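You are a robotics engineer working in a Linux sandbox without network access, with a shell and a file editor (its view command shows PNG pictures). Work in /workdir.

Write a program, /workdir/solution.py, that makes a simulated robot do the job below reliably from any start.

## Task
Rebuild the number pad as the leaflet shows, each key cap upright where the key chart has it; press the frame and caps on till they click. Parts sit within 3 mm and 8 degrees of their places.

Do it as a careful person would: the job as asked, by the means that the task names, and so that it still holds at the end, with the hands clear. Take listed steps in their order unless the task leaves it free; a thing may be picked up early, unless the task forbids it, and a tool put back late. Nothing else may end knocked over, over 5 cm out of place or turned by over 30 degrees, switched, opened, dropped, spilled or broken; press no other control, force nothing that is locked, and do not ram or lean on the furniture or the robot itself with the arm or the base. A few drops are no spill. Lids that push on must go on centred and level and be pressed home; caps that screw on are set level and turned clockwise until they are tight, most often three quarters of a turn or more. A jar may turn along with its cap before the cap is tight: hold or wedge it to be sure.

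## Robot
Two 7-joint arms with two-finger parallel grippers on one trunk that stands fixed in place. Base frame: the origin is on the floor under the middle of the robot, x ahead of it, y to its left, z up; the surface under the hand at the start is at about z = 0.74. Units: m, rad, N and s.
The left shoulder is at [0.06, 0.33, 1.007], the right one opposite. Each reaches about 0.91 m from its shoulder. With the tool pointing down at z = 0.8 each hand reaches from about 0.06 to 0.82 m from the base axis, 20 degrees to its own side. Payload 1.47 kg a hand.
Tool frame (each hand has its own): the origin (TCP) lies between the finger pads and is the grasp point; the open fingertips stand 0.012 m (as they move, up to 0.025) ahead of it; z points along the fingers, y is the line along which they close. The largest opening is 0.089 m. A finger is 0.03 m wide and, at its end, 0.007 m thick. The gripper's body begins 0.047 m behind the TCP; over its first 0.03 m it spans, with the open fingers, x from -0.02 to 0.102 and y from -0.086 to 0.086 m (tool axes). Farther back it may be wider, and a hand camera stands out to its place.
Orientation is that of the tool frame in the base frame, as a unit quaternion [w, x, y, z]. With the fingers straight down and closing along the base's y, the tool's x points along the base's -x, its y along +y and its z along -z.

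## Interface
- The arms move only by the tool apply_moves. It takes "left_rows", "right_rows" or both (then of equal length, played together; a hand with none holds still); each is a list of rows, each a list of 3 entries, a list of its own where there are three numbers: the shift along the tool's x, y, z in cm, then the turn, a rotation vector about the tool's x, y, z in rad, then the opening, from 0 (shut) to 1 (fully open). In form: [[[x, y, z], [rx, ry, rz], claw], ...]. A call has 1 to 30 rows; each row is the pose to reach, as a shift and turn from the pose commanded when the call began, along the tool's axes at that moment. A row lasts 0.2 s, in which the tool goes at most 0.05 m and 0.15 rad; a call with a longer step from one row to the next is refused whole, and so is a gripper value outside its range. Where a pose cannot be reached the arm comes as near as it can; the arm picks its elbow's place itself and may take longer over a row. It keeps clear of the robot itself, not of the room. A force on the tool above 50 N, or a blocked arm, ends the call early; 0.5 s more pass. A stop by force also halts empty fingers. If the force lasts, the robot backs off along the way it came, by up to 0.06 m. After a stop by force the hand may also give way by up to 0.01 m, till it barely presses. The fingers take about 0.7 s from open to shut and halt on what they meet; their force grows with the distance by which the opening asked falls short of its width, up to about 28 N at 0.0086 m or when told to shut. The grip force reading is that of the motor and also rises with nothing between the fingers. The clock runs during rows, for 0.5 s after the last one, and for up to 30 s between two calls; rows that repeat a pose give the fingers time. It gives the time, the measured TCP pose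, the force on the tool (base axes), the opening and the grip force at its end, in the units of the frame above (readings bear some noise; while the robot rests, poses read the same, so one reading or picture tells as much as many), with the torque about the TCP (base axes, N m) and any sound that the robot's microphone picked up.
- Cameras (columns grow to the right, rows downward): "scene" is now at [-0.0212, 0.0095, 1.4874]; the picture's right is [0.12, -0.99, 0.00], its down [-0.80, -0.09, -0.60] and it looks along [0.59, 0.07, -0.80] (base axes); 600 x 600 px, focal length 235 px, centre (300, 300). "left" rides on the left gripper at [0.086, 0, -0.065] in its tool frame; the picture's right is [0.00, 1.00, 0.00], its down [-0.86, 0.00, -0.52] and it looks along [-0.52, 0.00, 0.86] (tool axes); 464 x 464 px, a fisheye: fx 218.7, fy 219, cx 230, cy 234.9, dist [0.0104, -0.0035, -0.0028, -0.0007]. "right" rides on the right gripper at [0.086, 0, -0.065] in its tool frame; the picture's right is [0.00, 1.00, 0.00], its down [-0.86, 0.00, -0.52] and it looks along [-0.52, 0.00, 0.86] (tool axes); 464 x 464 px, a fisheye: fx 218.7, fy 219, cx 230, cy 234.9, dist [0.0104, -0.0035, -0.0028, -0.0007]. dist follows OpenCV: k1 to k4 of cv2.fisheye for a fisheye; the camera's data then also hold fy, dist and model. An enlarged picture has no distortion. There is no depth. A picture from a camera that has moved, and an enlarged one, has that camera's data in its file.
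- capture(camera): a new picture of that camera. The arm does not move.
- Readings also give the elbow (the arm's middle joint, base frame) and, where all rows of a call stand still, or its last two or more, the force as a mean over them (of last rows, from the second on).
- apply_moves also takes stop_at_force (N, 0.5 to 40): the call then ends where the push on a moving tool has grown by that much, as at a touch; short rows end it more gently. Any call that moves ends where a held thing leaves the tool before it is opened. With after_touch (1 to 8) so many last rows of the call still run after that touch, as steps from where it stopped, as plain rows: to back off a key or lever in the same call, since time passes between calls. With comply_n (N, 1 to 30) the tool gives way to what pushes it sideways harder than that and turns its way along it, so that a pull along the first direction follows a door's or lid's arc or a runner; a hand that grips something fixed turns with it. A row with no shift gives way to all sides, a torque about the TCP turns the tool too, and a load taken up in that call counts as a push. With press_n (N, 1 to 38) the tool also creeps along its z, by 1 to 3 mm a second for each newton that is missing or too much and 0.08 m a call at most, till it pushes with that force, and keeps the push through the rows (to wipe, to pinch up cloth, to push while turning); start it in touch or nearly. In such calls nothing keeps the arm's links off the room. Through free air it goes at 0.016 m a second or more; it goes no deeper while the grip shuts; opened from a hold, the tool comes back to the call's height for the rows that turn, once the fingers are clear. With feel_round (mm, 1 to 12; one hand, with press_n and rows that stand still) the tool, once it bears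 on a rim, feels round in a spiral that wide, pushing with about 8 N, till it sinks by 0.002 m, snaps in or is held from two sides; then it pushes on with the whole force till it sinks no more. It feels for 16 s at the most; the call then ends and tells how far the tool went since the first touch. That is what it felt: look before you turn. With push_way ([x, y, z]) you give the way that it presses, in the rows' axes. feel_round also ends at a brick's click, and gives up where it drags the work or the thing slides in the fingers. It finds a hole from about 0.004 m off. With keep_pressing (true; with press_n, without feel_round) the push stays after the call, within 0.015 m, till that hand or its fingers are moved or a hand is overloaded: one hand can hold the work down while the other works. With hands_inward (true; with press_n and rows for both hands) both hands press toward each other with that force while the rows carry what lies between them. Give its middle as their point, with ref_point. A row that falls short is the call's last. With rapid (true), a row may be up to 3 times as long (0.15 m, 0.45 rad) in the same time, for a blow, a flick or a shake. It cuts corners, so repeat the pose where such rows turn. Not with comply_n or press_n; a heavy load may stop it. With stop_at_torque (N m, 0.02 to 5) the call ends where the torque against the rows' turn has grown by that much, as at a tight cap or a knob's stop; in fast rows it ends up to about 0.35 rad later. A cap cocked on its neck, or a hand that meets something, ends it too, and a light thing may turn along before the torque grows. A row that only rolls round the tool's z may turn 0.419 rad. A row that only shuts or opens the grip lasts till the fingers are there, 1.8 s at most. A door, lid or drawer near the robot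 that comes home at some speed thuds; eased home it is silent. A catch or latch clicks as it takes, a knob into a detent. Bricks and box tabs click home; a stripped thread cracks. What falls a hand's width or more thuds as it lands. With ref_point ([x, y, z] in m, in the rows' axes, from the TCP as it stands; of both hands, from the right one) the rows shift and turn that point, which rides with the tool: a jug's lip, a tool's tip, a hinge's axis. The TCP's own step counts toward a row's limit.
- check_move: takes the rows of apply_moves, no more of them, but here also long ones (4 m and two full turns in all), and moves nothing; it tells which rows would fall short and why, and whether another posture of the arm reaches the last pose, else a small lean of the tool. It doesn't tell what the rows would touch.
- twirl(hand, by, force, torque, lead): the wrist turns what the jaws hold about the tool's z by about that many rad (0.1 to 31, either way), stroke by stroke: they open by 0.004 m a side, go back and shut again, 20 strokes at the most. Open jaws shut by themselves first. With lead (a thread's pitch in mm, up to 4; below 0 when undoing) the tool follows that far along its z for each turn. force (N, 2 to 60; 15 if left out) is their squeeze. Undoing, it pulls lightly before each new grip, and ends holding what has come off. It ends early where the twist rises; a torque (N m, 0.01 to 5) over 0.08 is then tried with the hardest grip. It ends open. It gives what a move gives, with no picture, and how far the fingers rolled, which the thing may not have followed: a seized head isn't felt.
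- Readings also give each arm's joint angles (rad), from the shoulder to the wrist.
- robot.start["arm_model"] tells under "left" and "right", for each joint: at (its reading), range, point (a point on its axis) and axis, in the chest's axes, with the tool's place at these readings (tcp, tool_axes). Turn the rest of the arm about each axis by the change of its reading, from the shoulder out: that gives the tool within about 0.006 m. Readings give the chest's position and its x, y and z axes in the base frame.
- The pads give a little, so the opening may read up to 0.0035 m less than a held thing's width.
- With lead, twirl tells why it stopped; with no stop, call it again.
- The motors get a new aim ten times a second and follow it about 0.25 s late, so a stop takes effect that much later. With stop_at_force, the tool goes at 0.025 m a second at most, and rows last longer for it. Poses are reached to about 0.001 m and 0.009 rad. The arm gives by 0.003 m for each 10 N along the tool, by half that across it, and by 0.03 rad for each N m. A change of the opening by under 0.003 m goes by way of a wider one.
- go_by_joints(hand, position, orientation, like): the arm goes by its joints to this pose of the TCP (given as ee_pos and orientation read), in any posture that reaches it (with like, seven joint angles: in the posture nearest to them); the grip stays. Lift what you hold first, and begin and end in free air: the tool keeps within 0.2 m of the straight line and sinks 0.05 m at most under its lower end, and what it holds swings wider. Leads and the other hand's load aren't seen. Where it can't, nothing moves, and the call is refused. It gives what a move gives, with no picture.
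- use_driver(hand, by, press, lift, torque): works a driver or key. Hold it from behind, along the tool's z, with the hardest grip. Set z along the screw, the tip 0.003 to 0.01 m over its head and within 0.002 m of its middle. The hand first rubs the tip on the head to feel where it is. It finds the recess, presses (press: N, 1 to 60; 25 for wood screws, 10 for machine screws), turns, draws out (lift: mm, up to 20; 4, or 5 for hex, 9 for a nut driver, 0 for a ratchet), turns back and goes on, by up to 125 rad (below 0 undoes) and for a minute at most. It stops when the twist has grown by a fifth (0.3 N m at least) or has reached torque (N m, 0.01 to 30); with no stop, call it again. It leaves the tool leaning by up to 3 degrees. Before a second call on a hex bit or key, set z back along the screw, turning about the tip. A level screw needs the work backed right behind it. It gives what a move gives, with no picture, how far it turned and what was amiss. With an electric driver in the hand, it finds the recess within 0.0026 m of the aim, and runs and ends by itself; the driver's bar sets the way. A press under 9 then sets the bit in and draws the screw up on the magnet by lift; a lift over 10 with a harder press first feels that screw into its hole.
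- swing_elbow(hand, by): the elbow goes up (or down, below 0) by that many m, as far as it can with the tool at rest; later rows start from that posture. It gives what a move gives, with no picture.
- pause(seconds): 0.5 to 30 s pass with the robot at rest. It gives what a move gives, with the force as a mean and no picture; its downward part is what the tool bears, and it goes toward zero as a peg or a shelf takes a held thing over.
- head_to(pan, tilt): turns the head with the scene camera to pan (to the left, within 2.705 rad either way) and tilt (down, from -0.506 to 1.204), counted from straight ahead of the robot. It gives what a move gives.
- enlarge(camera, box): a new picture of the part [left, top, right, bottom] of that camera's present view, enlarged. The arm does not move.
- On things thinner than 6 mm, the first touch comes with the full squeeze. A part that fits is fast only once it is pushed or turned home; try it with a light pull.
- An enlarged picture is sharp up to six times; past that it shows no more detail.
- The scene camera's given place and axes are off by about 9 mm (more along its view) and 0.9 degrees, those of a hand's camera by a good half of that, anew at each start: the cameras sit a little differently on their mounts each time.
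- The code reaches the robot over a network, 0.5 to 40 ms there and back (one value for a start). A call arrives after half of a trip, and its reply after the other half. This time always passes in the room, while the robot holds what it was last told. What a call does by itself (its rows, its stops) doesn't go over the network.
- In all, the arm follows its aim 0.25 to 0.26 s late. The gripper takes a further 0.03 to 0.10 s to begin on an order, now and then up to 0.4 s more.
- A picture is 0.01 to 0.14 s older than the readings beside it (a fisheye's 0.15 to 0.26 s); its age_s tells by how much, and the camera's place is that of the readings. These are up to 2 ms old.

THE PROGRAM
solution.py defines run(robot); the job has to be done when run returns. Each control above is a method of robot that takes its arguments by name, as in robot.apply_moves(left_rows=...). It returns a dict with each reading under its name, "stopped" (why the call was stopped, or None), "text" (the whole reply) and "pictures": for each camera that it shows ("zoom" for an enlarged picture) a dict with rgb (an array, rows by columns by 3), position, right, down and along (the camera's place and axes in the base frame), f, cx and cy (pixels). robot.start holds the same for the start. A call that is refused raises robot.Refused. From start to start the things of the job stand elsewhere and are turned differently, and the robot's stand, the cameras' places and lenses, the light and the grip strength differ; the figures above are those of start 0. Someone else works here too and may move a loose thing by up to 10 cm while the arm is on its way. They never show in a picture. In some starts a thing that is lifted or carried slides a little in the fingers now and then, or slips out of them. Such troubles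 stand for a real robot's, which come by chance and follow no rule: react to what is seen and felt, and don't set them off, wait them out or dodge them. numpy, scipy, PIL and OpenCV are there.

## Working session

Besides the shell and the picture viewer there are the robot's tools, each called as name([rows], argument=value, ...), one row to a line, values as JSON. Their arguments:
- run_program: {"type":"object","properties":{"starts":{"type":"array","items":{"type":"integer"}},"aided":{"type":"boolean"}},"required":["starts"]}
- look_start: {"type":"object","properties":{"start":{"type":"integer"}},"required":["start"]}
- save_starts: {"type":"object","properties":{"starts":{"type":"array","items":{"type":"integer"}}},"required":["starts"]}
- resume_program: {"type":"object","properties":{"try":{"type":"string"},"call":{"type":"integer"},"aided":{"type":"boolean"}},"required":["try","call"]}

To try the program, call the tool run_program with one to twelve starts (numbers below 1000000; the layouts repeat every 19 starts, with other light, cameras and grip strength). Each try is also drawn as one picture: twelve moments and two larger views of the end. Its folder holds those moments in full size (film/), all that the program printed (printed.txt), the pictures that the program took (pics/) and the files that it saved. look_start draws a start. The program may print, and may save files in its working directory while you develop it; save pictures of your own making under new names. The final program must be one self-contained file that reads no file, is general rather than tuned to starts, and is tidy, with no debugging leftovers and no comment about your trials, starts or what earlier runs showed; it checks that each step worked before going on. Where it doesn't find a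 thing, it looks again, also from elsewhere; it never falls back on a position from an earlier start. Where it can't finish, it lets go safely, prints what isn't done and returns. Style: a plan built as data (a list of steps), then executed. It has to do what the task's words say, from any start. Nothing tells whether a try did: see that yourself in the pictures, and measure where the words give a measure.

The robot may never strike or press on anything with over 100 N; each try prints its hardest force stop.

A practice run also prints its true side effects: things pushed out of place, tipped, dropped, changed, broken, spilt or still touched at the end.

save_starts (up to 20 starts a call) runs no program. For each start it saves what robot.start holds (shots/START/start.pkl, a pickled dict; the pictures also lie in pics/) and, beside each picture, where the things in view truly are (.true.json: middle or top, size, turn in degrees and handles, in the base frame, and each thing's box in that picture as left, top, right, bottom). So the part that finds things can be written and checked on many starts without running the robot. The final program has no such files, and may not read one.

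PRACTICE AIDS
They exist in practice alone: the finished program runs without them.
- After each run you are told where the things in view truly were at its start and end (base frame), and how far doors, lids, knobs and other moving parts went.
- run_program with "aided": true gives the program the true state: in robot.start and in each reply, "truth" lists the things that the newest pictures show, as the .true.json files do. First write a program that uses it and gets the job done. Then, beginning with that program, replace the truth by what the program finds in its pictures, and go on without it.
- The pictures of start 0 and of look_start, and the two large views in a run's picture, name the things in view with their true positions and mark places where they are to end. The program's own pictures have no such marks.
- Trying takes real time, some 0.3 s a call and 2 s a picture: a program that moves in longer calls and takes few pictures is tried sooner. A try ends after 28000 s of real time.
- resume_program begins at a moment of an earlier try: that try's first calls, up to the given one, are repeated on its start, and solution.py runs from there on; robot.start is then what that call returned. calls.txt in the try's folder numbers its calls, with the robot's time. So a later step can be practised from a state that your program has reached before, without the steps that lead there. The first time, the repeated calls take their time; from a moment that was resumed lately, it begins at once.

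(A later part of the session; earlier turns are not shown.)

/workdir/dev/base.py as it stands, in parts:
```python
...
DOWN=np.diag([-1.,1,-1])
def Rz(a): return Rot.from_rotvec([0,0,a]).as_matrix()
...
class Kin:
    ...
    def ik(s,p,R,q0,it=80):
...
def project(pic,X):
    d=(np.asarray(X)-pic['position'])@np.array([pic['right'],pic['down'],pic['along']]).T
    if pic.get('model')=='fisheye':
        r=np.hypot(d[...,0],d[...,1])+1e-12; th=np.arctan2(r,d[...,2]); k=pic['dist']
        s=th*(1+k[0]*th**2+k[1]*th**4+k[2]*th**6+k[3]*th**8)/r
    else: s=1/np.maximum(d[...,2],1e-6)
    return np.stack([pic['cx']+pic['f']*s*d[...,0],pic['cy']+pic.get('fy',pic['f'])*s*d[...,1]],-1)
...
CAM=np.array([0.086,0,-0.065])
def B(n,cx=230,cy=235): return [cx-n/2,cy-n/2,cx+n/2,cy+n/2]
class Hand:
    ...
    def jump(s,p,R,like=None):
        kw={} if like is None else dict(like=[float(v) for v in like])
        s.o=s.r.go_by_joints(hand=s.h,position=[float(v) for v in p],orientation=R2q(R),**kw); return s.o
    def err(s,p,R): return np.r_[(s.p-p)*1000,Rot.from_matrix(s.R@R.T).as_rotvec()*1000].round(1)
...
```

View /tmp/m.png

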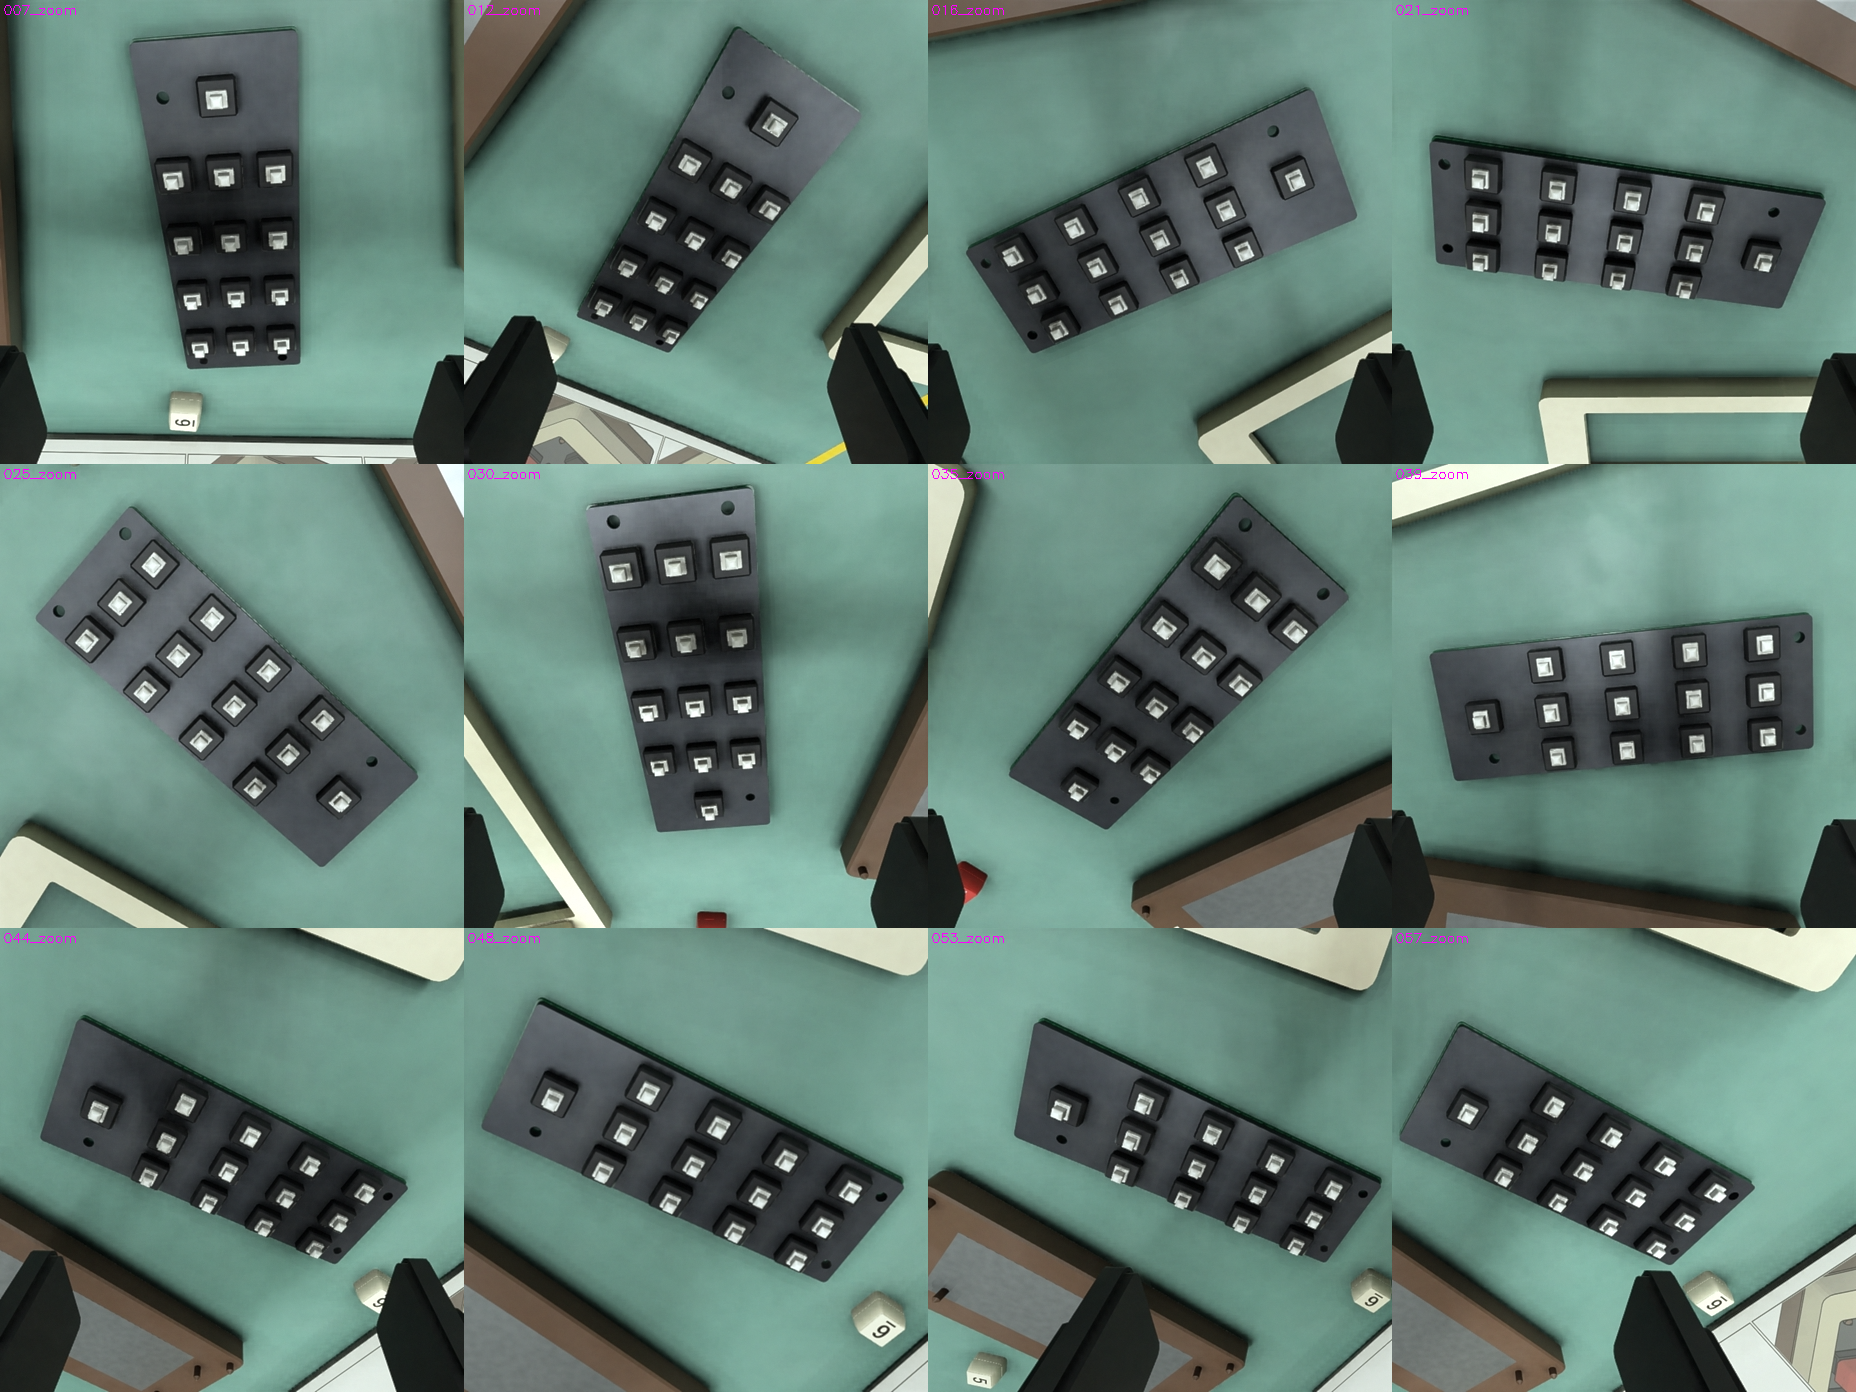

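```bash
cd /workdir; cat > /tmp/a.py <<'E'
import sys; sys.path.insert(0,'/workdir'); sys.path.insert(0,'/workdir/dev')
from base import *
from scipy.optimize import least_squares
pics=pickle.load(open('runs/004_start0/cal.pkl','rb'))
def ortho(pic,c,yaw,z,hx,hy,res):
    xs=np.arange(-hx,hx,res)+res/2; ys=np.arange(hy,-hy,-res)-res/2
    gx,gy=np.meshgrid(xs,ys)
    X=np.stack([gx,gy,gx*0],-1)@Rz(yaw).T+[c[0],c[1],z]
    uv=project(pic,X).astype(np.float32)
    return cv2.remap(pic['rgb'],uv[...,0],uv[...,1],cv2.INTER_CUBIC)
ims=[ortho(p,[0.631,0.184],np.radians(-85),0.744,0.04,0.09,0.00025) for p in pics]
cv2.imwrite('/tmp/m.png',np.vstack([np.hstack(ims[:6]),np.hstack(ims[6:])])[...,::-1])
print({k:v for k,v in pics[0].items() if k!='rgb'})
E
python3 /tmp/a.py
```

```text
{'position': array([0.527 , 0.1854, 0.9209]), 'right': array([-0.0003,  1.    ,  0.0037]), 'down': array([ 0.8551, -0.0017,  0.5184]), 'along': array([ 0.5184,  0.0033, -0.8551]), 'f': 478.2, 'cx': 236.5, 'cy': 232.3, 'age_s': 0.218, 'tcp': array([0.6137, 0.1851, 0.8557]), 'R': array([[-1.   , -0.   ,  0.004],
       [ 0.   ,  1.   ,  0.004],
       [-0.004,  0.004, -1.   ]]), 'q': array([ 0.953,  0.627, -0.841,  1.74 ,  0.534,  1.019,  3.06 ]), 'box': [np.float64(135.08541010489182), np.float64(141.51277973255068), np.float64(321.57333348996445), np.float64(328.0007031176233)], 'hand': 'left'}
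```

View /tmp/m.png

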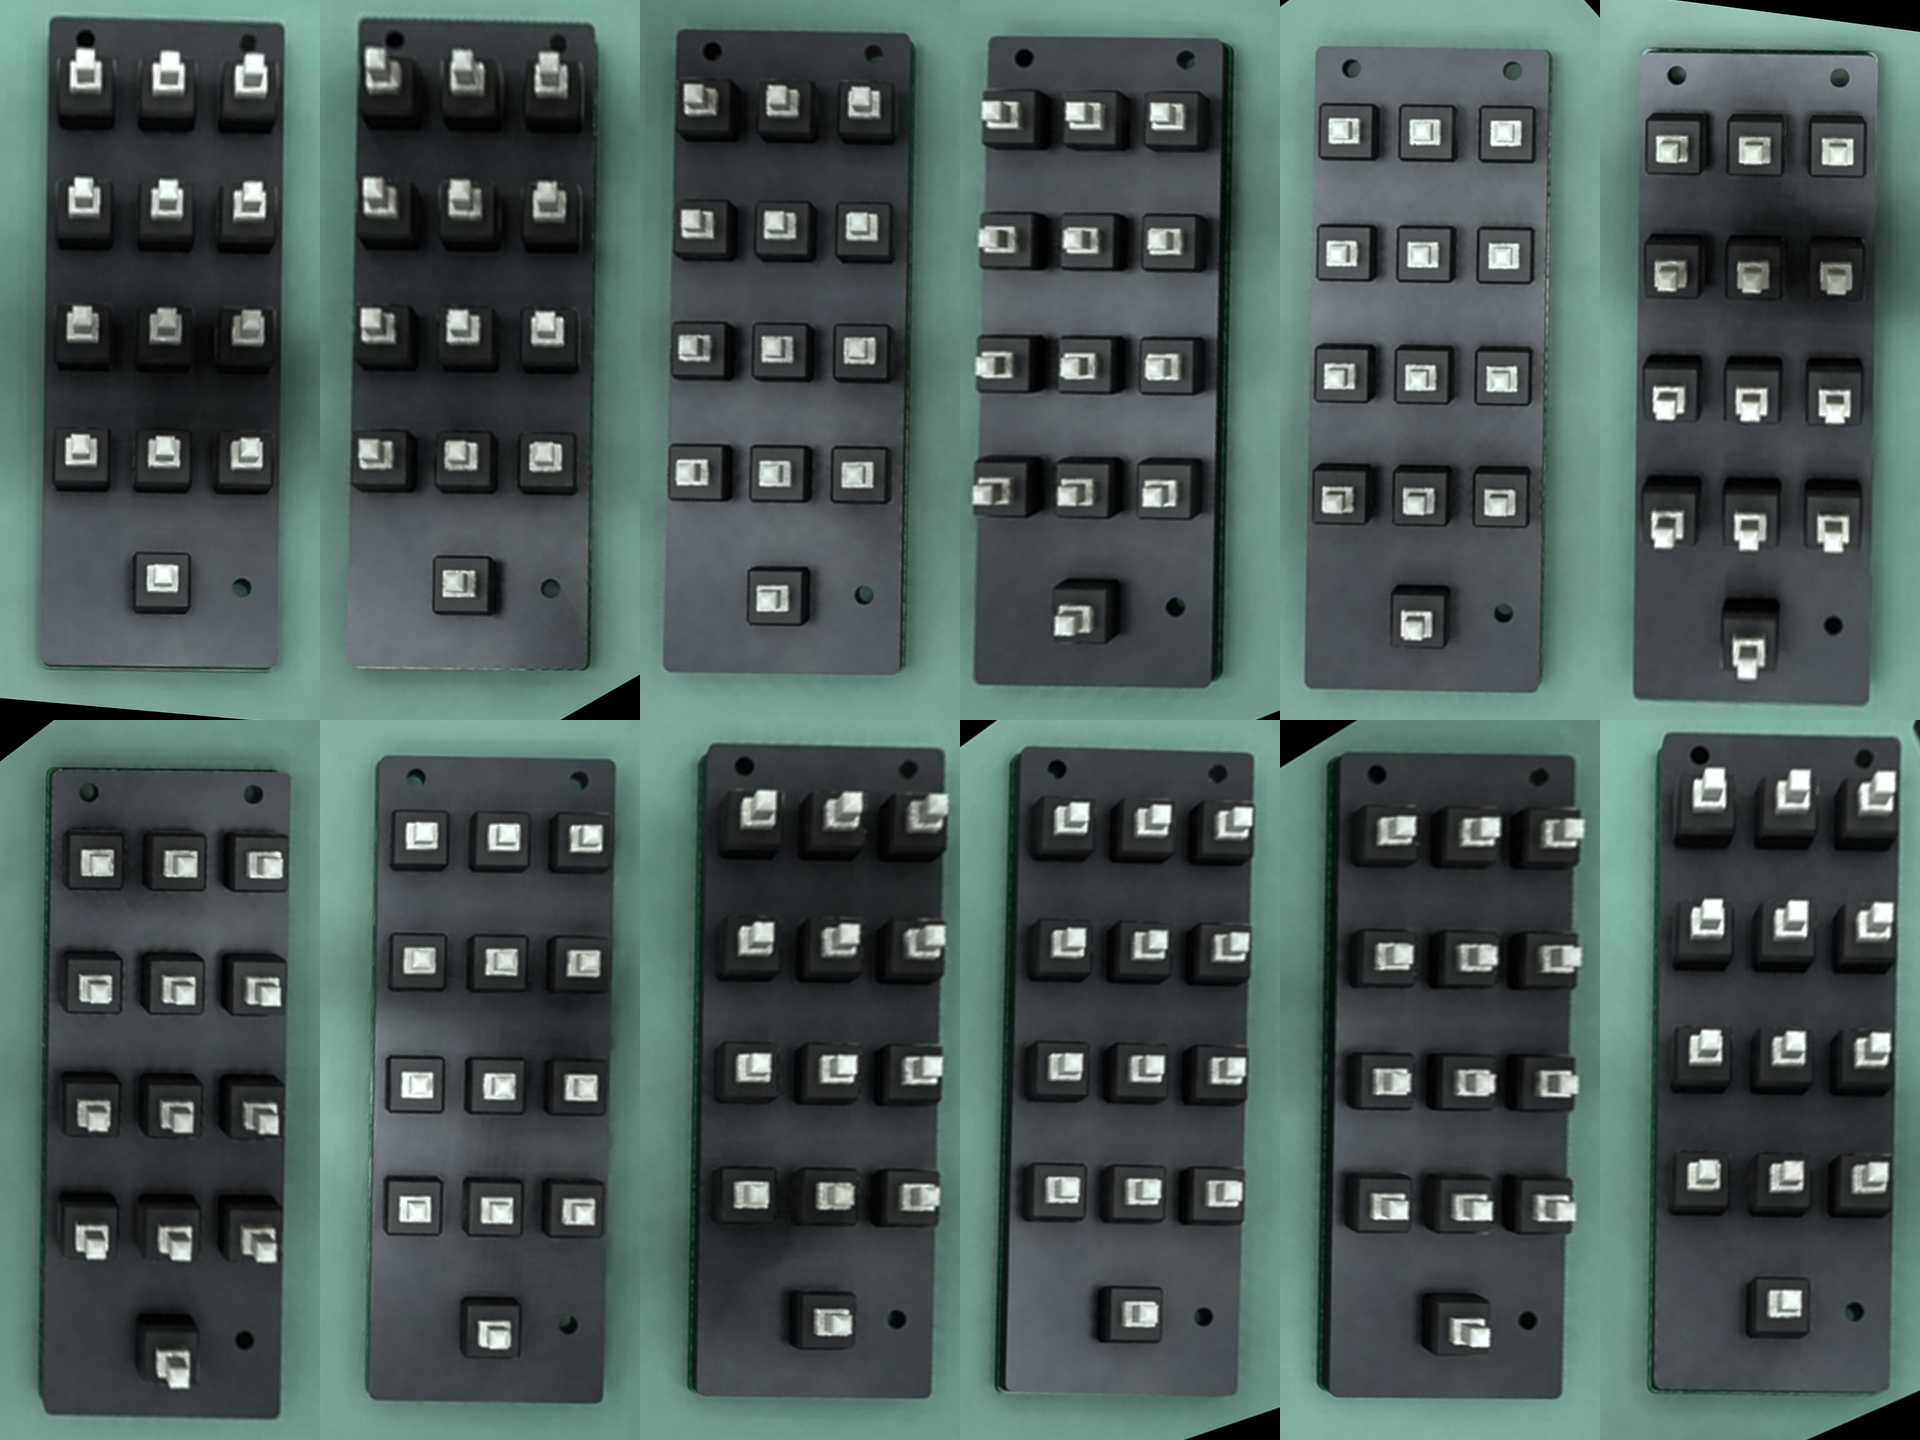

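```bash
cd /workdir; cat >> dev/base.py <<'E'
def ortho(pic,c,yaw,z,hx,hy,res):
    xs=np.arange(-hx,hx-1e-9,res)+res/2; ys=np.arange(hy,-hy+1e-9,-res)-res/2
    gx,gy=np.meshgrid(xs,ys)
    X=np.stack([gx,gy,gx*0],-1)@Rz(yaw).T+[c[0],c[1],z]
    uv=project(pic,X).astype(np.float32)
    return cv2.remap(pic['rgb'],uv[...,0],uv[...,1],cv2.INTER_CUBIC),X
def corrected(pic,m):
    A=np.array([pic['right'],pic['down'],pic['along']]).T
    u,_,vt=np.linalg.svd(A); A=u@vt
    B_=A@Rot.from_rotvec(m[3:6]).as_matrix()
    o=dict(pic); o['position']=pic['position']+A@m[:3]; o['right'],o['down'],o['along']=B_.T
    if len(m)>6: o['f']=pic['f']*(1+m[6])
    return o
E
cat > /tmp/a.py <<'E'
import sys; sys.path.insert(0,'/workdir'); sys.path.insert(0,'/workdir/dev')
from base import *
from scipy.optimize import least_squares
from scipy import ndimage as ni
pics=pickle.load(open('runs/004_start0/cal.pkl','rb'))
c=np.array([0.631,0.184,0]); yaw=np.radians(-85)
stems=np.array([[x,0.0610-0.0305*r,0.750] for r in range(4) for x in (-.02,0,.02)]+[[0,-0.061,.750]])
holes=np.array([[-.02,.075,.744],[.02,.075,.744],[.02,-.061,.744]])
obs=[]
for i,p in enumerate(pics):
    im,X=ortho(p,c,yaw,0.750,0.04,0.09,0.00025)
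    g=im.min(2).astype(float); sat=im.max(2)-g
    m=ni.binary_opening((g>85)&(sat<22)&(g>ni.minimum_filter(g,31)*2+25),iterations=1)
    m=ni.binary_fill_holes(ni.binary_closing(m,iterations=3))
    l,n=ni.label(m); C=[];
    for k in range(1,n+1):
        if 400<(l==k).sum()<2000: C.append(X[l==k].mean(0))
    C=np.array(C); W=stems@Rz(yaw).T+c
    D=np.linalg.norm(W[:,None,:2]-C[None,:,:2],axis=2)
    off=np.median([C[D[j].argmin()]-W[j] for j in range(13)],axis=0)
    for j in range(13):
        k=np.linalg.norm(C-off-W[j],axis=1).argmin()
        if np.linalg.norm(C[k]-off-W[j])<0.003: obs.append((i,j,project(p,C[k])))
    im,X=ortho(p,c,yaw,0.744,0.04,0.09,0.00025)
    g=im[...,0].astype(np.float32)
    yy,xx=np.mgrid[-13:14,-13:14]; T=(1/(1+np.exp(-(np.hypot(xx,yy)-9)))).astype(np.float32)
    S=cv2.matchTemplate(np.pad(g,13,'edge'),T,cv2.TM_CCOEFF_NORMED)
    for j,h in enumerate(holes@Rz(yaw).T+c):
        near=np.linalg.norm(X[...,:2]-h[:2]-off[:2],axis=2)<0.004
        a=np.unravel_index(np.argmax(np.where(near,S,-1)),S.shape)
        if S[a]>0.8:
            w=np.maximum(S[a[0]-3:a[0]+4,a[1]-3:a[1]+4]-S[a]+0.06,0)
            obs.append((i,13+j,project(p,(X[a[0]-3:a[0]+4,a[1]-3:a[1]+4]*w[...,None]).sum((0,1))/w.sum())))
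print(len(obs))
P0=np.vstack([stems,holes])@Rz(yaw).T+c
def res(x,mode):
    P=x[7:].reshape(-1,3); m=x[:7].copy()
    if not mode&1: m[6]=0
    ps=[]
    for p in pics:
        if mode&2:
            p=dict(p); A=np.array([p['right'],p['down'],p['along']]).T
            p['position']=p['tcp']+A@np.array([[0,1,0],[-.856,0,-.517],[-.517,0,.856]])@CAM
        ps.append(corrected(p,m))
    return np.array([(project(ps[i],P[j])-uv)*np.linalg.norm(P[j]-ps[i]['position'])/ps[i]['f']*1000 for i,j,uv in obs]).ravel()
for mode in (0,1,2,3):
    r=least_squares(res,np.r_[np.zeros(7),P0.ravel()],args=(mode,),loss='soft_l1',f_scale=0.3,x_scale=1e-3)
    print(mode,r.x[:7]*1000,np.sqrt((r.fun**2).mean()))
    R=r.fun.reshape(-1,2); I=np.array([o[0] for o in obs])
    print(np.array([R[I==i].mean(0) for i in range(12)]).T.round(2))
    if mode==0: print(((r.x[7:].reshape(-1,3)-c)@Rz(yaw)*1000).round(2))
E
python3 /tmp/a.py
```

```text
185
0 [  2.2503  -4.1309   0.0734  -7.4978  -8.4684 -18.0574  90.658 ] 0.3461727438179343
[[ 0.25 -0.05  0.23  0.06  0.08 -0.3   0.39 -0.59  0.34  0.15 -0.42 -0.28]
 [ 0.06  0.2   0.39 -0.17 -0.63 -0.28  0.19  0.08 -0.59  0.35  0.03  0.03]]
[[-19.91  58.01 754.46]
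 [ -0.39  58.   754.51]
 [ 19.09  57.97 754.49]
 [-19.95  28.62 754.31]
 [ -0.42  28.58 754.35]
 [ 19.11  28.57 754.34]
 [-19.99  -0.89 754.26]
 [ -0.48  -0.91 754.33]
 [ 19.06  -0.95 754.31]
 [-20.01 -30.34 754.3 ]
 [ -0.49 -30.36 754.29]
 [ 18.98 -30.43 754.36]
 [ -0.5  -59.78 754.33]
 [-20.28  73.83 746.83]
 [ 19.54  73.81 746.99]
 [ 19.51 -59.71 746.93]]
1 [  2.2598  -4.0878   0.6651  -7.3365  -8.5453 -18.0962  -3.4094] 0.346136949498283
[[ 0.25 -0.05  0.24  0.06  0.09 -0.3   0.4  -0.58  0.34  0.14 -0.4  -0.3 ]
 [ 0.06  0.19  0.39 -0.17 -0.62 -0.29  0.18  0.08 -0.59  0.36  0.03  0.03]]
2 [  2.4869  -4.7566   0.3033  -8.1126  -9.8172 -16.7002 141.8436] 0.34691045190625924
[[ 0.14 -0.04  0.09 -0.05 -0.12 -0.05  0.59 -0.39  0.41  0.39 -0.38 -0.29]
 [-0.24  0.3   0.22 -0.06 -0.6  -0.    0.35  0.13 -0.51  0.5  -0.14 -0.09]]
3 [  2.4865  -4.6873   1.2142  -7.8709  -9.8662 -16.754   -5.0961] 0.347162363172781
[[ 0.14 -0.04  0.09 -0.05 -0.11 -0.06  0.6  -0.38  0.41  0.37 -0.36 -0.31]
 [-0.25  0.29  0.22 -0.05 -0.59 -0.02  0.34  0.13 -0.5   0.51 -0.13 -0.08]]
```

```bash
cd /workdir; cat dev/base.py > solution.py; cat >> solution.py <<'E'
def run(robot):
    L=Hand(robot,'left')
    X=np.array([0.614,0.051,0.76]); pics=[]
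    R=Rz(-np.pi/2)@DOWN
    p=X-R@np.array([-0.517,0,0.856])*0.17-R@CAM
    o=L.jump(p,R,L.k.ik(p,R,[1.1,1,-1.2,1.5,.7,1.3,1.45])); print(L.q)
    p0=L.p; R0=L.R; tot=np.zeros(3)
    def step(d,pic=True,n=1):
        nonlocal tot
        tot=tot+d
        L.o=robot.apply_moves(left_rows=[[[float(v)/10*(i+1)/n for v in d],[0,0,0],1.0] for i in range(n)]+[[[float(v)/10 for v in d],[0,0,0],1.0]])
        print(d,tot.round(1),(R0.T@(L.p-p0)*1000).round(1),L.err(p0,R0)[3:],L.q)
        if pic:
            o=robot.enlarge(camera='left',box=B(160)); z=o['pictures']['zoom']; z['tcp']=L.p; z['R']=L.R; z['cmd']=tot.copy(); pics.append(z)
    for i in range(3): step([0,0,0])
    for i in range(6): step([0.3,0,0])
    for i in range(6): step([-0.3,0,0])
    for i in range(5): step([0,0.3,0])
    for i in range(5): step([0,-0.3,0])
    for d in ([5,0,0],[-5,0,0],[0,5,0],[0,-5,0],[0,0,-5],[0,0,5],[0,0,-30],[0,0,30],[0,0,-30],[0,0,30],[20,0,0],[-20,0,0],[0,20,0],[0,-20,0],[0,0,-10],[0,0,10]): step(d)
    for i in range(10): step([0,0,2],False)
    pickle.dump(pics,open('cal.pkl','wb'))
E
```

```text
(no output)
```

run_program(starts=[0])

```text
start 0: the program ran to its end; ended at 53 s after 93 calls; force stops 0; side effects: none; picture: runs/005_start0/film.png
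truly, at the start (base frame, m): keypad case middle [0.614, 0.051, 0.753], turned -101.0 degrees; switch board middle [0.631, 0.184, 0.746], turned -85.0 degrees; top frame middle [0.549, 0.303, 0.752], turned 105.0 degrees; key cap middle [0.631, -0.082, 0.746], turned -151.0 degrees; key cap middle [0.376, 0.048, 0.746], turned -123.0 degrees; key cap middle [0.729, -0.062, 0.746], turned 35.0 degrees; key cap middle [0.441, -0.023, 0.746], turned 64.0 degrees; key cap middle [0.581, -0.043, 0.746], turned -78.0 degrees; key cap middle [0.746, 0.159, 0.746], turned 175.0 degrees; key cap middle [0.448, -0.167, 0.746], turned 141.0 degrees; key cap middle [0.701, -0.127, 0.746], turned -107.0 degrees; key cap middle [0.519, -0.158, 0.746], turned 81.0 degrees; key cap middle [0.684, -0.185, 0.746], turned 37.0 degrees; key cap middle [0.444, 0.059, 0.746], turned -155.0 degrees; key cap middle [0.467, 0.178, 0.746], turned -4.0 degrees; key cap middle [0.584, -0.123, 0.746], turned 78.0 degrees
truly, at the end (base frame, m): keypad case middle [0.614, 0.051, 0.753], turned -101.0 degrees; switch board middle [0.631, 0.184, 0.746], turned -85.0 degrees; top frame middle [0.549, 0.303, 0.752], turned 105.0 degrees; key cap middle [0.631, -0.082, 0.746], turned -151.0 degrees; key cap middle [0.376, 0.048, 0.746], turned -123.0 degrees; key cap middle [0.729, -0.062, 0.746], turned 35.0 degrees; key cap middle [0.441, -0.023, 0.746], turned 64.0 degrees; key cap middle [0.581, -0.043, 0.746], turned -78.0 degrees; key cap middle [0.746, 0.159, 0.746], turned 175.0 degrees; key cap middle [0.448, -0.167, 0.746], turned 141.0 degrees; key cap middle [0.701, -0.127, 0.746], turned -107.0 degrees; key cap middle [0.519, -0.158, 0.746], turned 81.0 degrees; key cap middle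 [0.684, -0.185, 0.746], turned 37.0 degrees; key cap middle [0.444, 0.059, 0.746], turned -155.0 degrees; key cap middle [0.467, 0.178, 0.746], turned -4.0 degrees; key cap middle [0.584, -0.123, 0.746], turned 78.0 degrees
, 0] [0. 0. 0.] [ 0.1  0.3 -0.1] [ 0.  -0.  -2.8] [ 1.178  0.951 -1.059  1.473  0.859  1.223  1.571]
[0, 0, -5] [ 0.  0. -5.] [-0.   0.2 -5.2] [ 0.  -0.  -2.8] [ 1.178  0.944 -1.063  1.47   0.852  1.232  1.574]
[0, 0, 5] [0. 0. 0.] [0.7 0.4 0.3] [ 0.  -0.  -2.8] [ 1.176  0.949 -1.058  1.477  0.857  1.222  1.571]
[0, 0, -30] [  0.   0. -30.] [  0.8  -0.1 -28.7] [ 0.  -0.  -2.8] [ 1.182  0.909 -1.079  1.454  0.819  1.267  1.588]
[0, 0, 30] [0. 0. 0.] [ 1.1 -0.4  2.6] [-1.4  1.4 -2.8] [ 1.171  0.942 -1.042  1.482  0.845  1.21   1.574]
[0, 0, -30] [  0.   0. -30.] [  0.9  -0.9 -28.8] [ 0.  -0.  -2.8] [ 1.189  0.913 -1.089  1.457  0.827  1.271  1.585]
[0, 0, 30] [0. 0. 0.] [ 0.4 -1.7  1.1] [ 0.  -0.  -2.8] [ 1.182  0.944 -1.054  1.484  0.853  1.215  1.571]
[20, 0, 0] [20.  0.  0.] [18.7 -1.8  0.8] [ 0.  -0.  -2.8] [ 1.18   0.922 -1.061  1.531  0.848  1.199  1.536]
[-20, 0, 0] [0. 0. 0.] [-0.5 -1.5 -0.7] [ 0.  -0.  -2.8] [ 1.178  0.937 -1.047  1.482  0.843  1.215  1.578]
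[0, 20, 0] [ 0. 20.  0.] [-0.4 18.7  0.9] [-1.4  1.4 -2.8] [ 1.1    0.979 -1.018  1.377  0.845  1.246  1.59 ]
[0, -20, 0] [0. 0. 0.] [-0.8  0.1 -0.4] [ 0.  -0.  -2.8] [ 1.18   0.951 -1.059  1.473  0.859  1.223  1.573]
[0, 0, -10] [  0.   0. -10.] [  0.1  -0.9 -10.4] [ 0.  -0.  -2.8] [ 1.183  0.935 -1.068  1.471  0.845  1.239  1.578]
[0, 0, 10] [0. 0. 0.] [-0.  -0.6 -0.1] [ 0.  -0.  -2.8] [ 1.178  0.948 -1.056  1.478  0.853  1.22   1.573]
[0, 0, 2] [0. 0. 2.] [-0.1 -0.7  1.1] [ 0.  -0.  -2.8] [ 1.178  0.948 -1.054  1.478  0.855  1.218  1.573]
[0, 0, 2] [0. 0. 4.] [-0.1 -0.5  3.1] [ 0.  -0.  -2.8] [ 1.176  0.951 -1.051  1.478  0.857  1.215  1.571]
[0, 0, 2] [0. 0. 6.] [-0.2  0.3  5.6] [ 0.  -0.  -2.8] [ 1.173  0.955 -1.047  1.477  0.859  1.211  1.571]
[0, 0, 2] [0. 0. 8.] [-0.1  0.3  7.6] [ 0.  -0.  -2.8] [ 1.173  0.956 -1.045  1.478  0.86   1.208  1.569]
[0, 0, 2] [ 0.  0. 10.] [-0.4  0.4 10.1] [ 0.  -0.  -2.8] [ 1.171  0.96  -1.042  1.478  0.864  1.204  1.569]
[0, 0, 2] [ 0.  0. 12.] [ 0.5  0.3 12. ] [ 0.  -0.  -2.8] [ 1.171  0.962 -1.04   1.484  0.866  1.199  1.566]
[0, 0, 2] [ 0.  0. 14.] [ 0.6  0.3 14.1] [ 0.  -0.  -2.8] [ 1.171  0.963 -1.037  1.485  0.867  1.196  1.566]
[0, 0, 2] [ 0.  0. 16.] [ 0.4 -0.8 16.2] [ 0.  -0.  -2.8] [ 1.173  0.963 -1.035  1.491  0.869  1.19   1.564]
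[0, 0, 2] [ 0.  0. 18.] [ 0.7 -0.7 18.3] [ 0.  -0.  -2.8] [ 1.173  0.967 -1.033  1.492  0.871  1.187  1.564]
[0, 0, 2] [ 0.  0. 20.] [-0.5 -0.5 20.2] [ 0.  -0.  -2.8] [ 1.171  0.97  -1.03   1.491  0.873  1.183  1.564]
```

```bash
cd /workdir; cat > /tmp/a.py <<'E'
import sys; sys.path.insert(0,'/workdir'); sys.path.insert(0,'/workdir/dev')
from base import *
pics=pickle.load(open('runs/005_start0/cal.pkl','rb'))
m=np.array([2.25,-4.13,0.07,-7.5,-8.47,-18.06])*1e-3
ref=None
for p in pics:
    im,X=ortho(corrected(p,m),[0.614,0.051],0,0.76,0.045,0.03,0.0003) if 0 else ortho(corrected(p,m),[0.614,0.051],0,0.76,0.08,0.035,0.0003)
    g=cv2.GaussianBlur(im.astype(np.float32)[...,2]-im[...,0]*1.0,(0,0),1.0)
    if ref is None: ref=g; p0=p; cv2.imwrite('/tmp/m.png',im[...,::-1])
    W=np.eye(2,3,dtype=np.float32)
    cc,W=cv2.findTransformECC(ref,g,W,cv2.MOTION_EUCLIDEAN,(3,100,1e-6))
    h,w=g.shape; d=(W@[w/2,h/2,1]-[w/2,h/2])*0.3
    A=lambda p:np.array([p['right'],p['down'],p['along']]).T
    print(np.array(p['cmd']).round(1),'tcp',(p0['R'].T@(p['tcp']-p0['tcp'])*1000).round(1),'cam',(p0['R'].T@(p['position']-p0['position'])*1000).round(1),(Rot.from_matrix(A(p)@A(p0).T).as_rotvec()*1000).round(1),'resid',d.round(2),round(W[1,0]*1000,1))
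E
python3 /tmp/a.py; head -24 runs/005_start0/printed.txt | cut -d']' -f5
```

```text
 [ 1.171  0.941 -1.044  1.477  0.843  1.215  1.578
 [ 1.171  0.941 -1.044  1.477  0.843  1.215  1.578
 [ 1.171  0.941 -1.044  1.477  0.843  1.215  1.578
 [ 1.171  0.941 -1.044  1.477  0.843  1.215  1.578
 [ 1.171  0.941 -1.044  1.477  0.843  1.215  1.578
 [ 1.173  0.939 -1.044  1.48   0.843  1.213  1.576
 [ 1.173  0.939 -1.044  1.478  0.843  1.213  1.576
 [ 1.173  0.939 -1.044  1.478  0.843  1.213  1.576
 [ 1.173  0.937 -1.044  1.482  0.843  1.213  1.574
 [ 1.173  0.937 -1.044  1.482  0.843  1.213  1.574
 [ 1.173  0.935 -1.045  1.482  0.841  1.213  1.574
 [ 1.173  0.939 -1.042  1.478  0.841  1.213  1.576
 [ 1.173  0.937 -1.044  1.478  0.843  1.213  1.576
 [ 1.173  0.939 -1.044  1.478  0.841  1.213  1.576
 [ 1.173  0.939 -1.044  1.478  0.843  1.213  1.576
 [ 1.171  0.939 -1.042  1.477  0.841  1.215  1.578
 [ 1.171  0.939 -1.042  1.477  0.841  1.215  1.578
 [ 1.171  0.939 -1.042  1.477  0.841  1.215  1.578
 [ 1.168  0.941 -1.04   1.473  0.841  1.215  1.578
 [ 1.168  0.941 -1.04   1.473  0.841  1.215  1.578
 [ 1.168  0.941 -1.04   1.473  0.841  1.215  1.578
 [ 1.168  0.941 -1.04   1.473  0.841  1.215  1.578
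 [ 1.171  0.937 -1.042  1.477  0.841  1.213  1.578Traceback (most recent call last):
  File "/tmp/a.py", line 11, in <module>
    cc,W=cv2.findTransformECC(ref,g,W,cv2.MOTION_EUCLIDEAN,(3,100,1e-6))
         ~~~~~~~~~~~~~~~~~~~~^^^^^^^^^^^^^^^^^^^^^^^^^^^^^^^^^^^^^^^^^^^
cv2.error: OpenCV(4.12.0) /io/opencv/modules/video/src/ecc.cpp:393: error: (-210:Unsupported format or combination of formats) Images must have 8uC1 or 32fC1 type in function 'findTransformECC'
```

```bash
cd /workdir; sed -i 's/-im\[...,0\]\*1.0,/-im[...,0].astype(np.float32),/' /tmp/a.py; python3 /tmp/a.py
```

```text
[0. 0. 0.] tcp [0. 0. 0.] cam [0. 0. 0.] [-0. -0.  0.] resid [-0.  0.] -0.0
[0. 0. 0.] tcp [0. 0. 0.] cam [0. 0. 0.] [0.  0.1 0. ] resid [-0.01  0.03] -0.0
[0. 0. 0.] tcp [0. 0. 0.] cam [0. 0. 0.] [0.  0.1 0. ] resid [-0.01  0.04] -0.1
[0.3 0.  0. ] tcp [0. 0. 0.] cam [0. 0. 0.] [0.  0.1 0. ] resid [-0.01  0.04] -0.0
[0.6 0.  0. ] tcp [0. 0. 0.] cam [0. 0. 0.] [0.  0.1 0. ] resid [-0.01  0.04] -0.0
[0.9 0.  0. ] tcp [ 1.2 -0.2  0.1] cam [ 0.9 -0.3 -0.1] [-0.4  0.2  0.2] resid [-0.19  0.19] -0.3
[1.2 0.  0. ] tcp [ 1.2 -0.2  0.2] cam [ 0.9 -0.3 -0. ] [-0.2  0.3  0.2] resid [-0.21  0.18] -0.3
[1.5 0.  0. ] tcp [ 1.2 -0.2  0.2] cam [ 0.9 -0.3 -0. ] [-0.3  0.3  0.2] resid [-0.21  0.16] -0.4
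[1.8 0.  0. ] tcp [ 2.1 -0.5 -0. ] cam [ 2.1 -0.4 -0. ] [-0.4 -0.4  0.1] resid [-0.08 -0.1 ] 0.3
[1.5 0.  0. ] tcp [ 2.1 -0.5  0.1] cam [ 2.1 -0.4  0.1] [-0.2 -0.3  0.1] resid [-0.11 -0.13] 0.3
[1.2 0.  0. ] tcp [ 1.8 -0.2 -1. ] cam [ 1.9 -0.3 -1. ] [-0.5 -0.2 -0. ] resid [0.08 0.2 ] 0.0
[0.9 0.  0. ] tcp [ 0.9 -0.2  0.2] cam [ 1.  -0.1  0.2] [-0.1  0.1  0.4] resid [ 0.06 -0.08] 0.1
[0.6 0.  0. ] tcp [ 0.9 -0.2 -0. ] cam [ 0.9 -0.1  0.1] [-0.4 -0.1  0.4] resid [ 0.03 -0.07] -0.0
[0.3 0.  0. ] tcp [ 0.9 -0.2  0.1] cam [ 0.9 -0.1  0.2] [-0.2  0.   0.4] resid [-0.   -0.13] 0.0
[-0.  0.  0.] tcp [ 0.9 -0.2 -0. ] cam [ 0.9 -0.1  0.1] [-0.4 -0.   0.4] resid [ 0.03 -0.03] 0.0
[-0.   0.3  0. ] tcp [ 0.4 -0.2  0.2] cam [0.3 0.1 0.1] [0.4 0.4 0. ] resid [-0.02 -0.73] 0.3
[-0.   0.6  0. ] tcp [ 0.4 -0.1 -0.1] cam [ 0.4  0.1 -0.1] [-0.1  0.1  0.1] resid [ 0.12 -0.03] 0.1
[-0.   0.9  0. ] tcp [ 0.5 -0.1 -0.1] cam [ 0.4  0.1 -0.1] [0.  0.1 0.1] resid [ 0.13 -0.01] 0.1
[-0.   1.2  0. ] tcp [ 0.3  0.8 -0.1] cam [ 0.5  0.9 -0.1] [-0.1 -0.1 -0.3] resid [0.58 0.2 ] -1.2
[-0.   1.5  0. ] tcp [ 0.4  0.9 -0.2] cam [ 0.5  0.9 -0.2] [-0.2 -0.1 -0.1] resid [0.58 0.18] -1.4
[-0.   1.2  0. ] tcp [ 0.3  0.8 -0.2] cam [ 0.5  0.9 -0.2] [-0.1 -0.1 -0.2] resid [0.58 0.15] -1.3
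[-0.   0.9  0. ] tcp [ 0.3  0.8 -0.2] cam [ 0.5  0.9 -0.2] [-0.2 -0.1 -0.1] resid [0.58 0.17] -1.4
[-0.   0.6  0. ] tcp [ 0.2 -0.3 -0.2] cam [ 0.5 -0.1 -0.1] [-0.3 -0.2 -0.2] resid [-0.08 -0.23] 0.3
[-0.   0.3  0. ] tcp [ 0.2 -0.4 -0. ] cam [ 0.5 -0.1  0.1] [-0.1 -0.  -0.3] resid [-0.11 -0.21] 0.7
[-0. -0.  0.] tcp [ 0.2 -0.3 -0.1] cam [ 0.5 -0.1 -0. ] [-0.2 -0.1 -0.3] resid [-0.09 -0.14] 0.6
[ 5. -0.  0.] tcp [ 5.4 -1.   0.1] cam [ 5.5 -0.9  0.2] [-0.5  0.1  0.1] resid [-0.1  -0.21] 0.3
[ 0. -0.  0.] tcp [ 0.1 -0.2  0.9] cam [ 0.3 -0.   1. ] [-0.1  0.2  0.2] resid [-0.07  0.14] 1.0
[0. 5. 0.] tcp [ 0.6  4.8 -0. ] cam [ 0.5  4.9 -0.1] [ 0.4 -0.1 -0. ] resid [3.95 0.01] -3.7
[0. 0. 0.] tcp [ 0.4  0.3 -0. ] cam [0.4 0.6 0.1] [-0.4 -0.1  0.1] resid [0.41 0.45] -1.4
[ 0.  0. -5.] tcp [ 0.3  0.2 -5.1] cam [ 0.2  0.5 -5.1] [-0.1  0.1 -0.1] resid [0.76 0.03] -1.1
[0. 0. 0.] tcp [1.  0.4 0.4] cam [1.1 0.4 0.3] [-0.3 -0.1 -0.1] resid [0.36 0.59] 0.0
[  0.   0. -30.] tcp [  1.1  -0.1 -28.6] cam [  1.3  -0.1 -28.6] [-0.3 -0.4 -0.2] resid [ 0.78 -0.62] -3.2
[0. 0. 0.] tcp [ 1.4 -0.4  2.7] cam [ 1.4 -0.2  2.9] [ 0.2  1.  -0.4] resid [-1.22 -1.65] 3.5
[  0.   0. -30.] tcp [  1.2  -0.9 -28.7] cam [  1.4  -0.8 -28.7] [-0.3 -0.5  0.3] resid [1.18 0.41] -3.7
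[0. 0. 0.] tcp [ 0.7 -1.7  1.2] cam [ 0.6 -1.4  1.2] [-0.3  0.3 -0.1] resid [-1.23  0.08] 2.1
[20.  0.  0.] tcp [19.  -1.9  0.9] cam [19.  -1.8  0.9] [-0.8 -0.1  0.1] resid [ 0.97 -0.51] -1.9
[0. 0. 0.] tcp [-0.2 -1.5 -0.6] cam [-0.  -1.4 -0.6] [ 0.1 -0.1  0.4] resid [-0.77  0.56] 2.1
[ 0. 20.  0.] tcp [-0.  18.7  1. ] cam [-0.  18.7  1.1] [0.4 0.8 0. ] resid [ 0.89 -0.75] -4.7
[0. 0. 0.] tcp [-0.5  0.1 -0.3] cam [-0.6  0.1 -0.3] [-0.8 -0.6  0. ] resid [0.02 1.44] -0.3
[  0.   0. -10.] tcp [  0.4  -0.9 -10.3] cam [  0.3  -0.7 -10.2] [-0.4  0.   0.1] resid [0.95 0.  ] -1.2
[0. 0. 0.] tcp [ 0.3 -0.6 -0. ] cam [ 0.1 -0.4  0.2] [-0.1 -0.3  0. ] resid [-0.24  0.26] 0.8
```

```bash
cd /workdir; cat > /tmp/a.py <<'E'
import sys; sys.path.insert(0,'/workdir'); sys.path.insert(0,'/workdir/dev')
from base import *
pics=pickle.load(open('runs/005_start0/cal.pkl','rb'))
m=np.array([2.25,-4.13,0.07,-7.5,-8.47,-18.06])*1e-3
ref=None; ims=[]
for p in pics:
    im,X=ortho(corrected(p,m),[0.614,0.051],0,0.76,0.08,0.035,0.0003)
    f=np.log(im.astype(np.float32)+10)
    g=cv2.GaussianBlur(f[...,2]-f[...,0],(0,0),1.5); g=g-cv2.GaussianBlur(g,(0,0),5)
    if ref is None: ref=g; p0=p
    ims.append(im)
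    W=np.eye(2,3,dtype=np.float32)
    cc,W=cv2.findTransformECC(ref,g,W,cv2.MOTION_EUCLIDEAN,(3,100,1e-6))
    h,w=g.shape; d=(W@[w/2,h/2,1]-[w/2,h/2])*0.3
    A=lambda p:np.array([p['right'],p['down'],p['along']]).T
    print(np.array(p['cmd']).round(1),'tcp',(p0['R'].T@(p['tcp']-p0['tcp'])*1000).round(1),'cam',(p0['R'].T@(p['position']-p0['position'])*1000).round(1),'resid',d.round(2),round(W[1,0]*1000,1),round(cc,2))
cv2.imwrite('/tmp/m.png',np.vstack([ims[0],ims[27],ims[32]])[...,::-1])
E
python3 /tmp/a.py
```

```text
[0. 0. 0.] tcp [0. 0. 0.] cam [0. 0. 0.] resid [0. 0.] 0.0 1.0
[0. 0. 0.] tcp [0. 0. 0.] cam [0. 0. 0.] resid [-0.01  0.03] 0.0 0.99
[0. 0. 0.] tcp [0. 0. 0.] cam [0. 0. 0.] resid [-0.01  0.04] -0.1 0.99
[0.3 0.  0. ] tcp [0. 0. 0.] cam [0. 0. 0.] resid [-0.01  0.04] -0.1 0.99
[0.6 0.  0. ] tcp [0. 0. 0.] cam [0. 0. 0.] resid [-0.01  0.04] -0.1 0.99
[0.9 0.  0. ] tcp [ 1.2 -0.2  0.1] cam [ 0.9 -0.3 -0.1] resid [-0.19  0.18] -0.3 0.98
[1.2 0.  0. ] tcp [ 1.2 -0.2  0.2] cam [ 0.9 -0.3 -0. ] resid [-0.21  0.17] -0.3 0.99
[1.5 0.  0. ] tcp [ 1.2 -0.2  0.2] cam [ 0.9 -0.3 -0. ] resid [-0.21  0.15] -0.4 0.99
[1.8 0.  0. ] tcp [ 2.1 -0.5 -0. ] cam [ 2.1 -0.4 -0. ] resid [-0.06 -0.09] 0.3 0.98
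[1.5 0.  0. ] tcp [ 2.1 -0.5  0.1] cam [ 2.1 -0.4  0.1] resid [-0.09 -0.11] 0.3 0.98
[1.2 0.  0. ] tcp [ 1.8 -0.2 -1. ] cam [ 1.9 -0.3 -1. ] resid [0.11 0.19] -0.0 0.94
[0.9 0.  0. ] tcp [ 0.9 -0.2  0.2] cam [ 1.  -0.1  0.2] resid [ 0.07 -0.07] 0.1 0.99
[0.6 0.  0. ] tcp [ 0.9 -0.2 -0. ] cam [ 0.9 -0.1  0.1] resid [ 0.04 -0.06] -0.0 0.99
[0.3 0.  0. ] tcp [ 0.9 -0.2  0.1] cam [ 0.9 -0.1  0.2] resid [ 0.02 -0.11] -0.0 0.99
[-0.  0.  0.] tcp [ 0.9 -0.2 -0. ] cam [ 0.9 -0.1  0.1] resid [ 0.04 -0.02] -0.1 0.99
[-0.   0.3  0. ] tcp [ 0.4 -0.2  0.2] cam [0.3 0.1 0.1] resid [-0.   -0.69] 0.3 0.98
[-0.   0.6  0. ] tcp [ 0.4 -0.1 -0.1] cam [ 0.4  0.1 -0.1] resid [ 0.13 -0.03] 0.1 0.99
[-0.   0.9  0. ] tcp [ 0.5 -0.1 -0.1] cam [ 0.4  0.1 -0.1] resid [ 0.14 -0.  ] 0.1 0.99
[-0.   1.2  0. ] tcp [ 0.3  0.8 -0.1] cam [ 0.5  0.9 -0.1] resid [0.55 0.18] -0.7 0.93
[-0.   1.5  0. ] tcp [ 0.4  0.9 -0.2] cam [ 0.5  0.9 -0.2] resid [0.55 0.16] -0.8 0.93
[-0.   1.2  0. ] tcp [ 0.3  0.8 -0.2] cam [ 0.5  0.9 -0.2] resid [0.55 0.14] -0.8 0.93
[-0.   0.9  0. ] tcp [ 0.3  0.8 -0.2] cam [ 0.5  0.9 -0.2] resid [0.55 0.16] -0.9 0.93
[-0.   0.6  0. ] tcp [ 0.2 -0.3 -0.2] cam [ 0.5 -0.1 -0.1] resid [-0.06 -0.21] 0.3 0.99
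[-0.   0.3  0. ] tcp [ 0.2 -0.4 -0. ] cam [ 0.5 -0.1  0.1] resid [-0.1  -0.19] 0.6 0.99
[-0. -0.  0.] tcp [ 0.2 -0.3 -0.1] cam [ 0.5 -0.1 -0. ] resid [-0.08 -0.13] 0.6 0.99
[ 5. -0.  0.] tcp [ 5.4 -1.   0.1] cam [ 5.5 -0.9  0.2] resid [ 0.02 -0.16] -0.2 0.93
[ 0. -0.  0.] tcp [ 0.1 -0.2  0.9] cam [ 0.3 -0.   1. ] resid [-0.06  0.14] 0.9 0.98
[0. 5. 0.] tcp [ 0.6  4.8 -0. ] cam [ 0.5  4.9 -0.1] resid [-0.   -0.58] 0.1 0.76
[0. 0. 0.] tcp [ 0.4  0.3 -0. ] cam [0.4 0.6 0.1] resid [0.38 0.41] -1.0 0.96
[ 0.  0. -5.] tcp [ 0.3  0.2 -5.1] cam [ 0.2  0.5 -5.1] resid [0.45 0.03] -0.1 0.77
[0. 0. 0.] tcp [1.  0.4 0.4] cam [1.1 0.4 0.3] resid [0.34 0.55] 0.2 0.96
[  0.   0. -30.] tcp [  1.1  -0.1 -28.6] cam [  1.3  -0.1 -28.6] resid [ 0.21 -0.61] -1.0 0.73
[0. 0. 0.] tcp [ 1.4 -0.4  2.7] cam [ 1.4 -0.2  2.9] resid [-1.23 -1.54] 3.6 0.79
[  0.   0. -30.] tcp [  1.2  -0.9 -28.7] cam [  1.4  -0.8 -28.7] resid [0.45 0.33] -1.2 0.73
[0. 0. 0.] tcp [ 0.7 -1.7  1.2] cam [ 0.6 -1.4  1.2] resid [-1.18  0.11] 1.7 0.94
[20.  0.  0.] tcp [19.  -1.9  0.9] cam [19.  -1.8  0.9] resid [ 1.26 -0.39] -1.7 0.71
[0. 0. 0.] tcp [-0.2 -1.5 -0.6] cam [-0.  -1.4 -0.6] resid [-0.74  0.53] 1.6 0.93
[ 0. 20.  0.] tcp [-0.  18.7  1. ] cam [-0.  18.7  1.1] resid [ 0.47 -0.71] 0.1 0.75
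[0. 0. 0.] tcp [-0.5  0.1 -0.3] cam [-0.6  0.1 -0.3] resid [-0.01  1.39] 0.2 0.92
[  0.   0. -10.] tcp [  0.4  -0.9 -10.3] cam [  0.3  -0.7 -10.2] resid [0.39 0.  ] 0.3 0.67
[0. 0. 0.] tcp [ 0.3 -0.6 -0. ] cam [ 0.1 -0.4  0.2] resid [-0.23  0.25] 0.6 0.99
```

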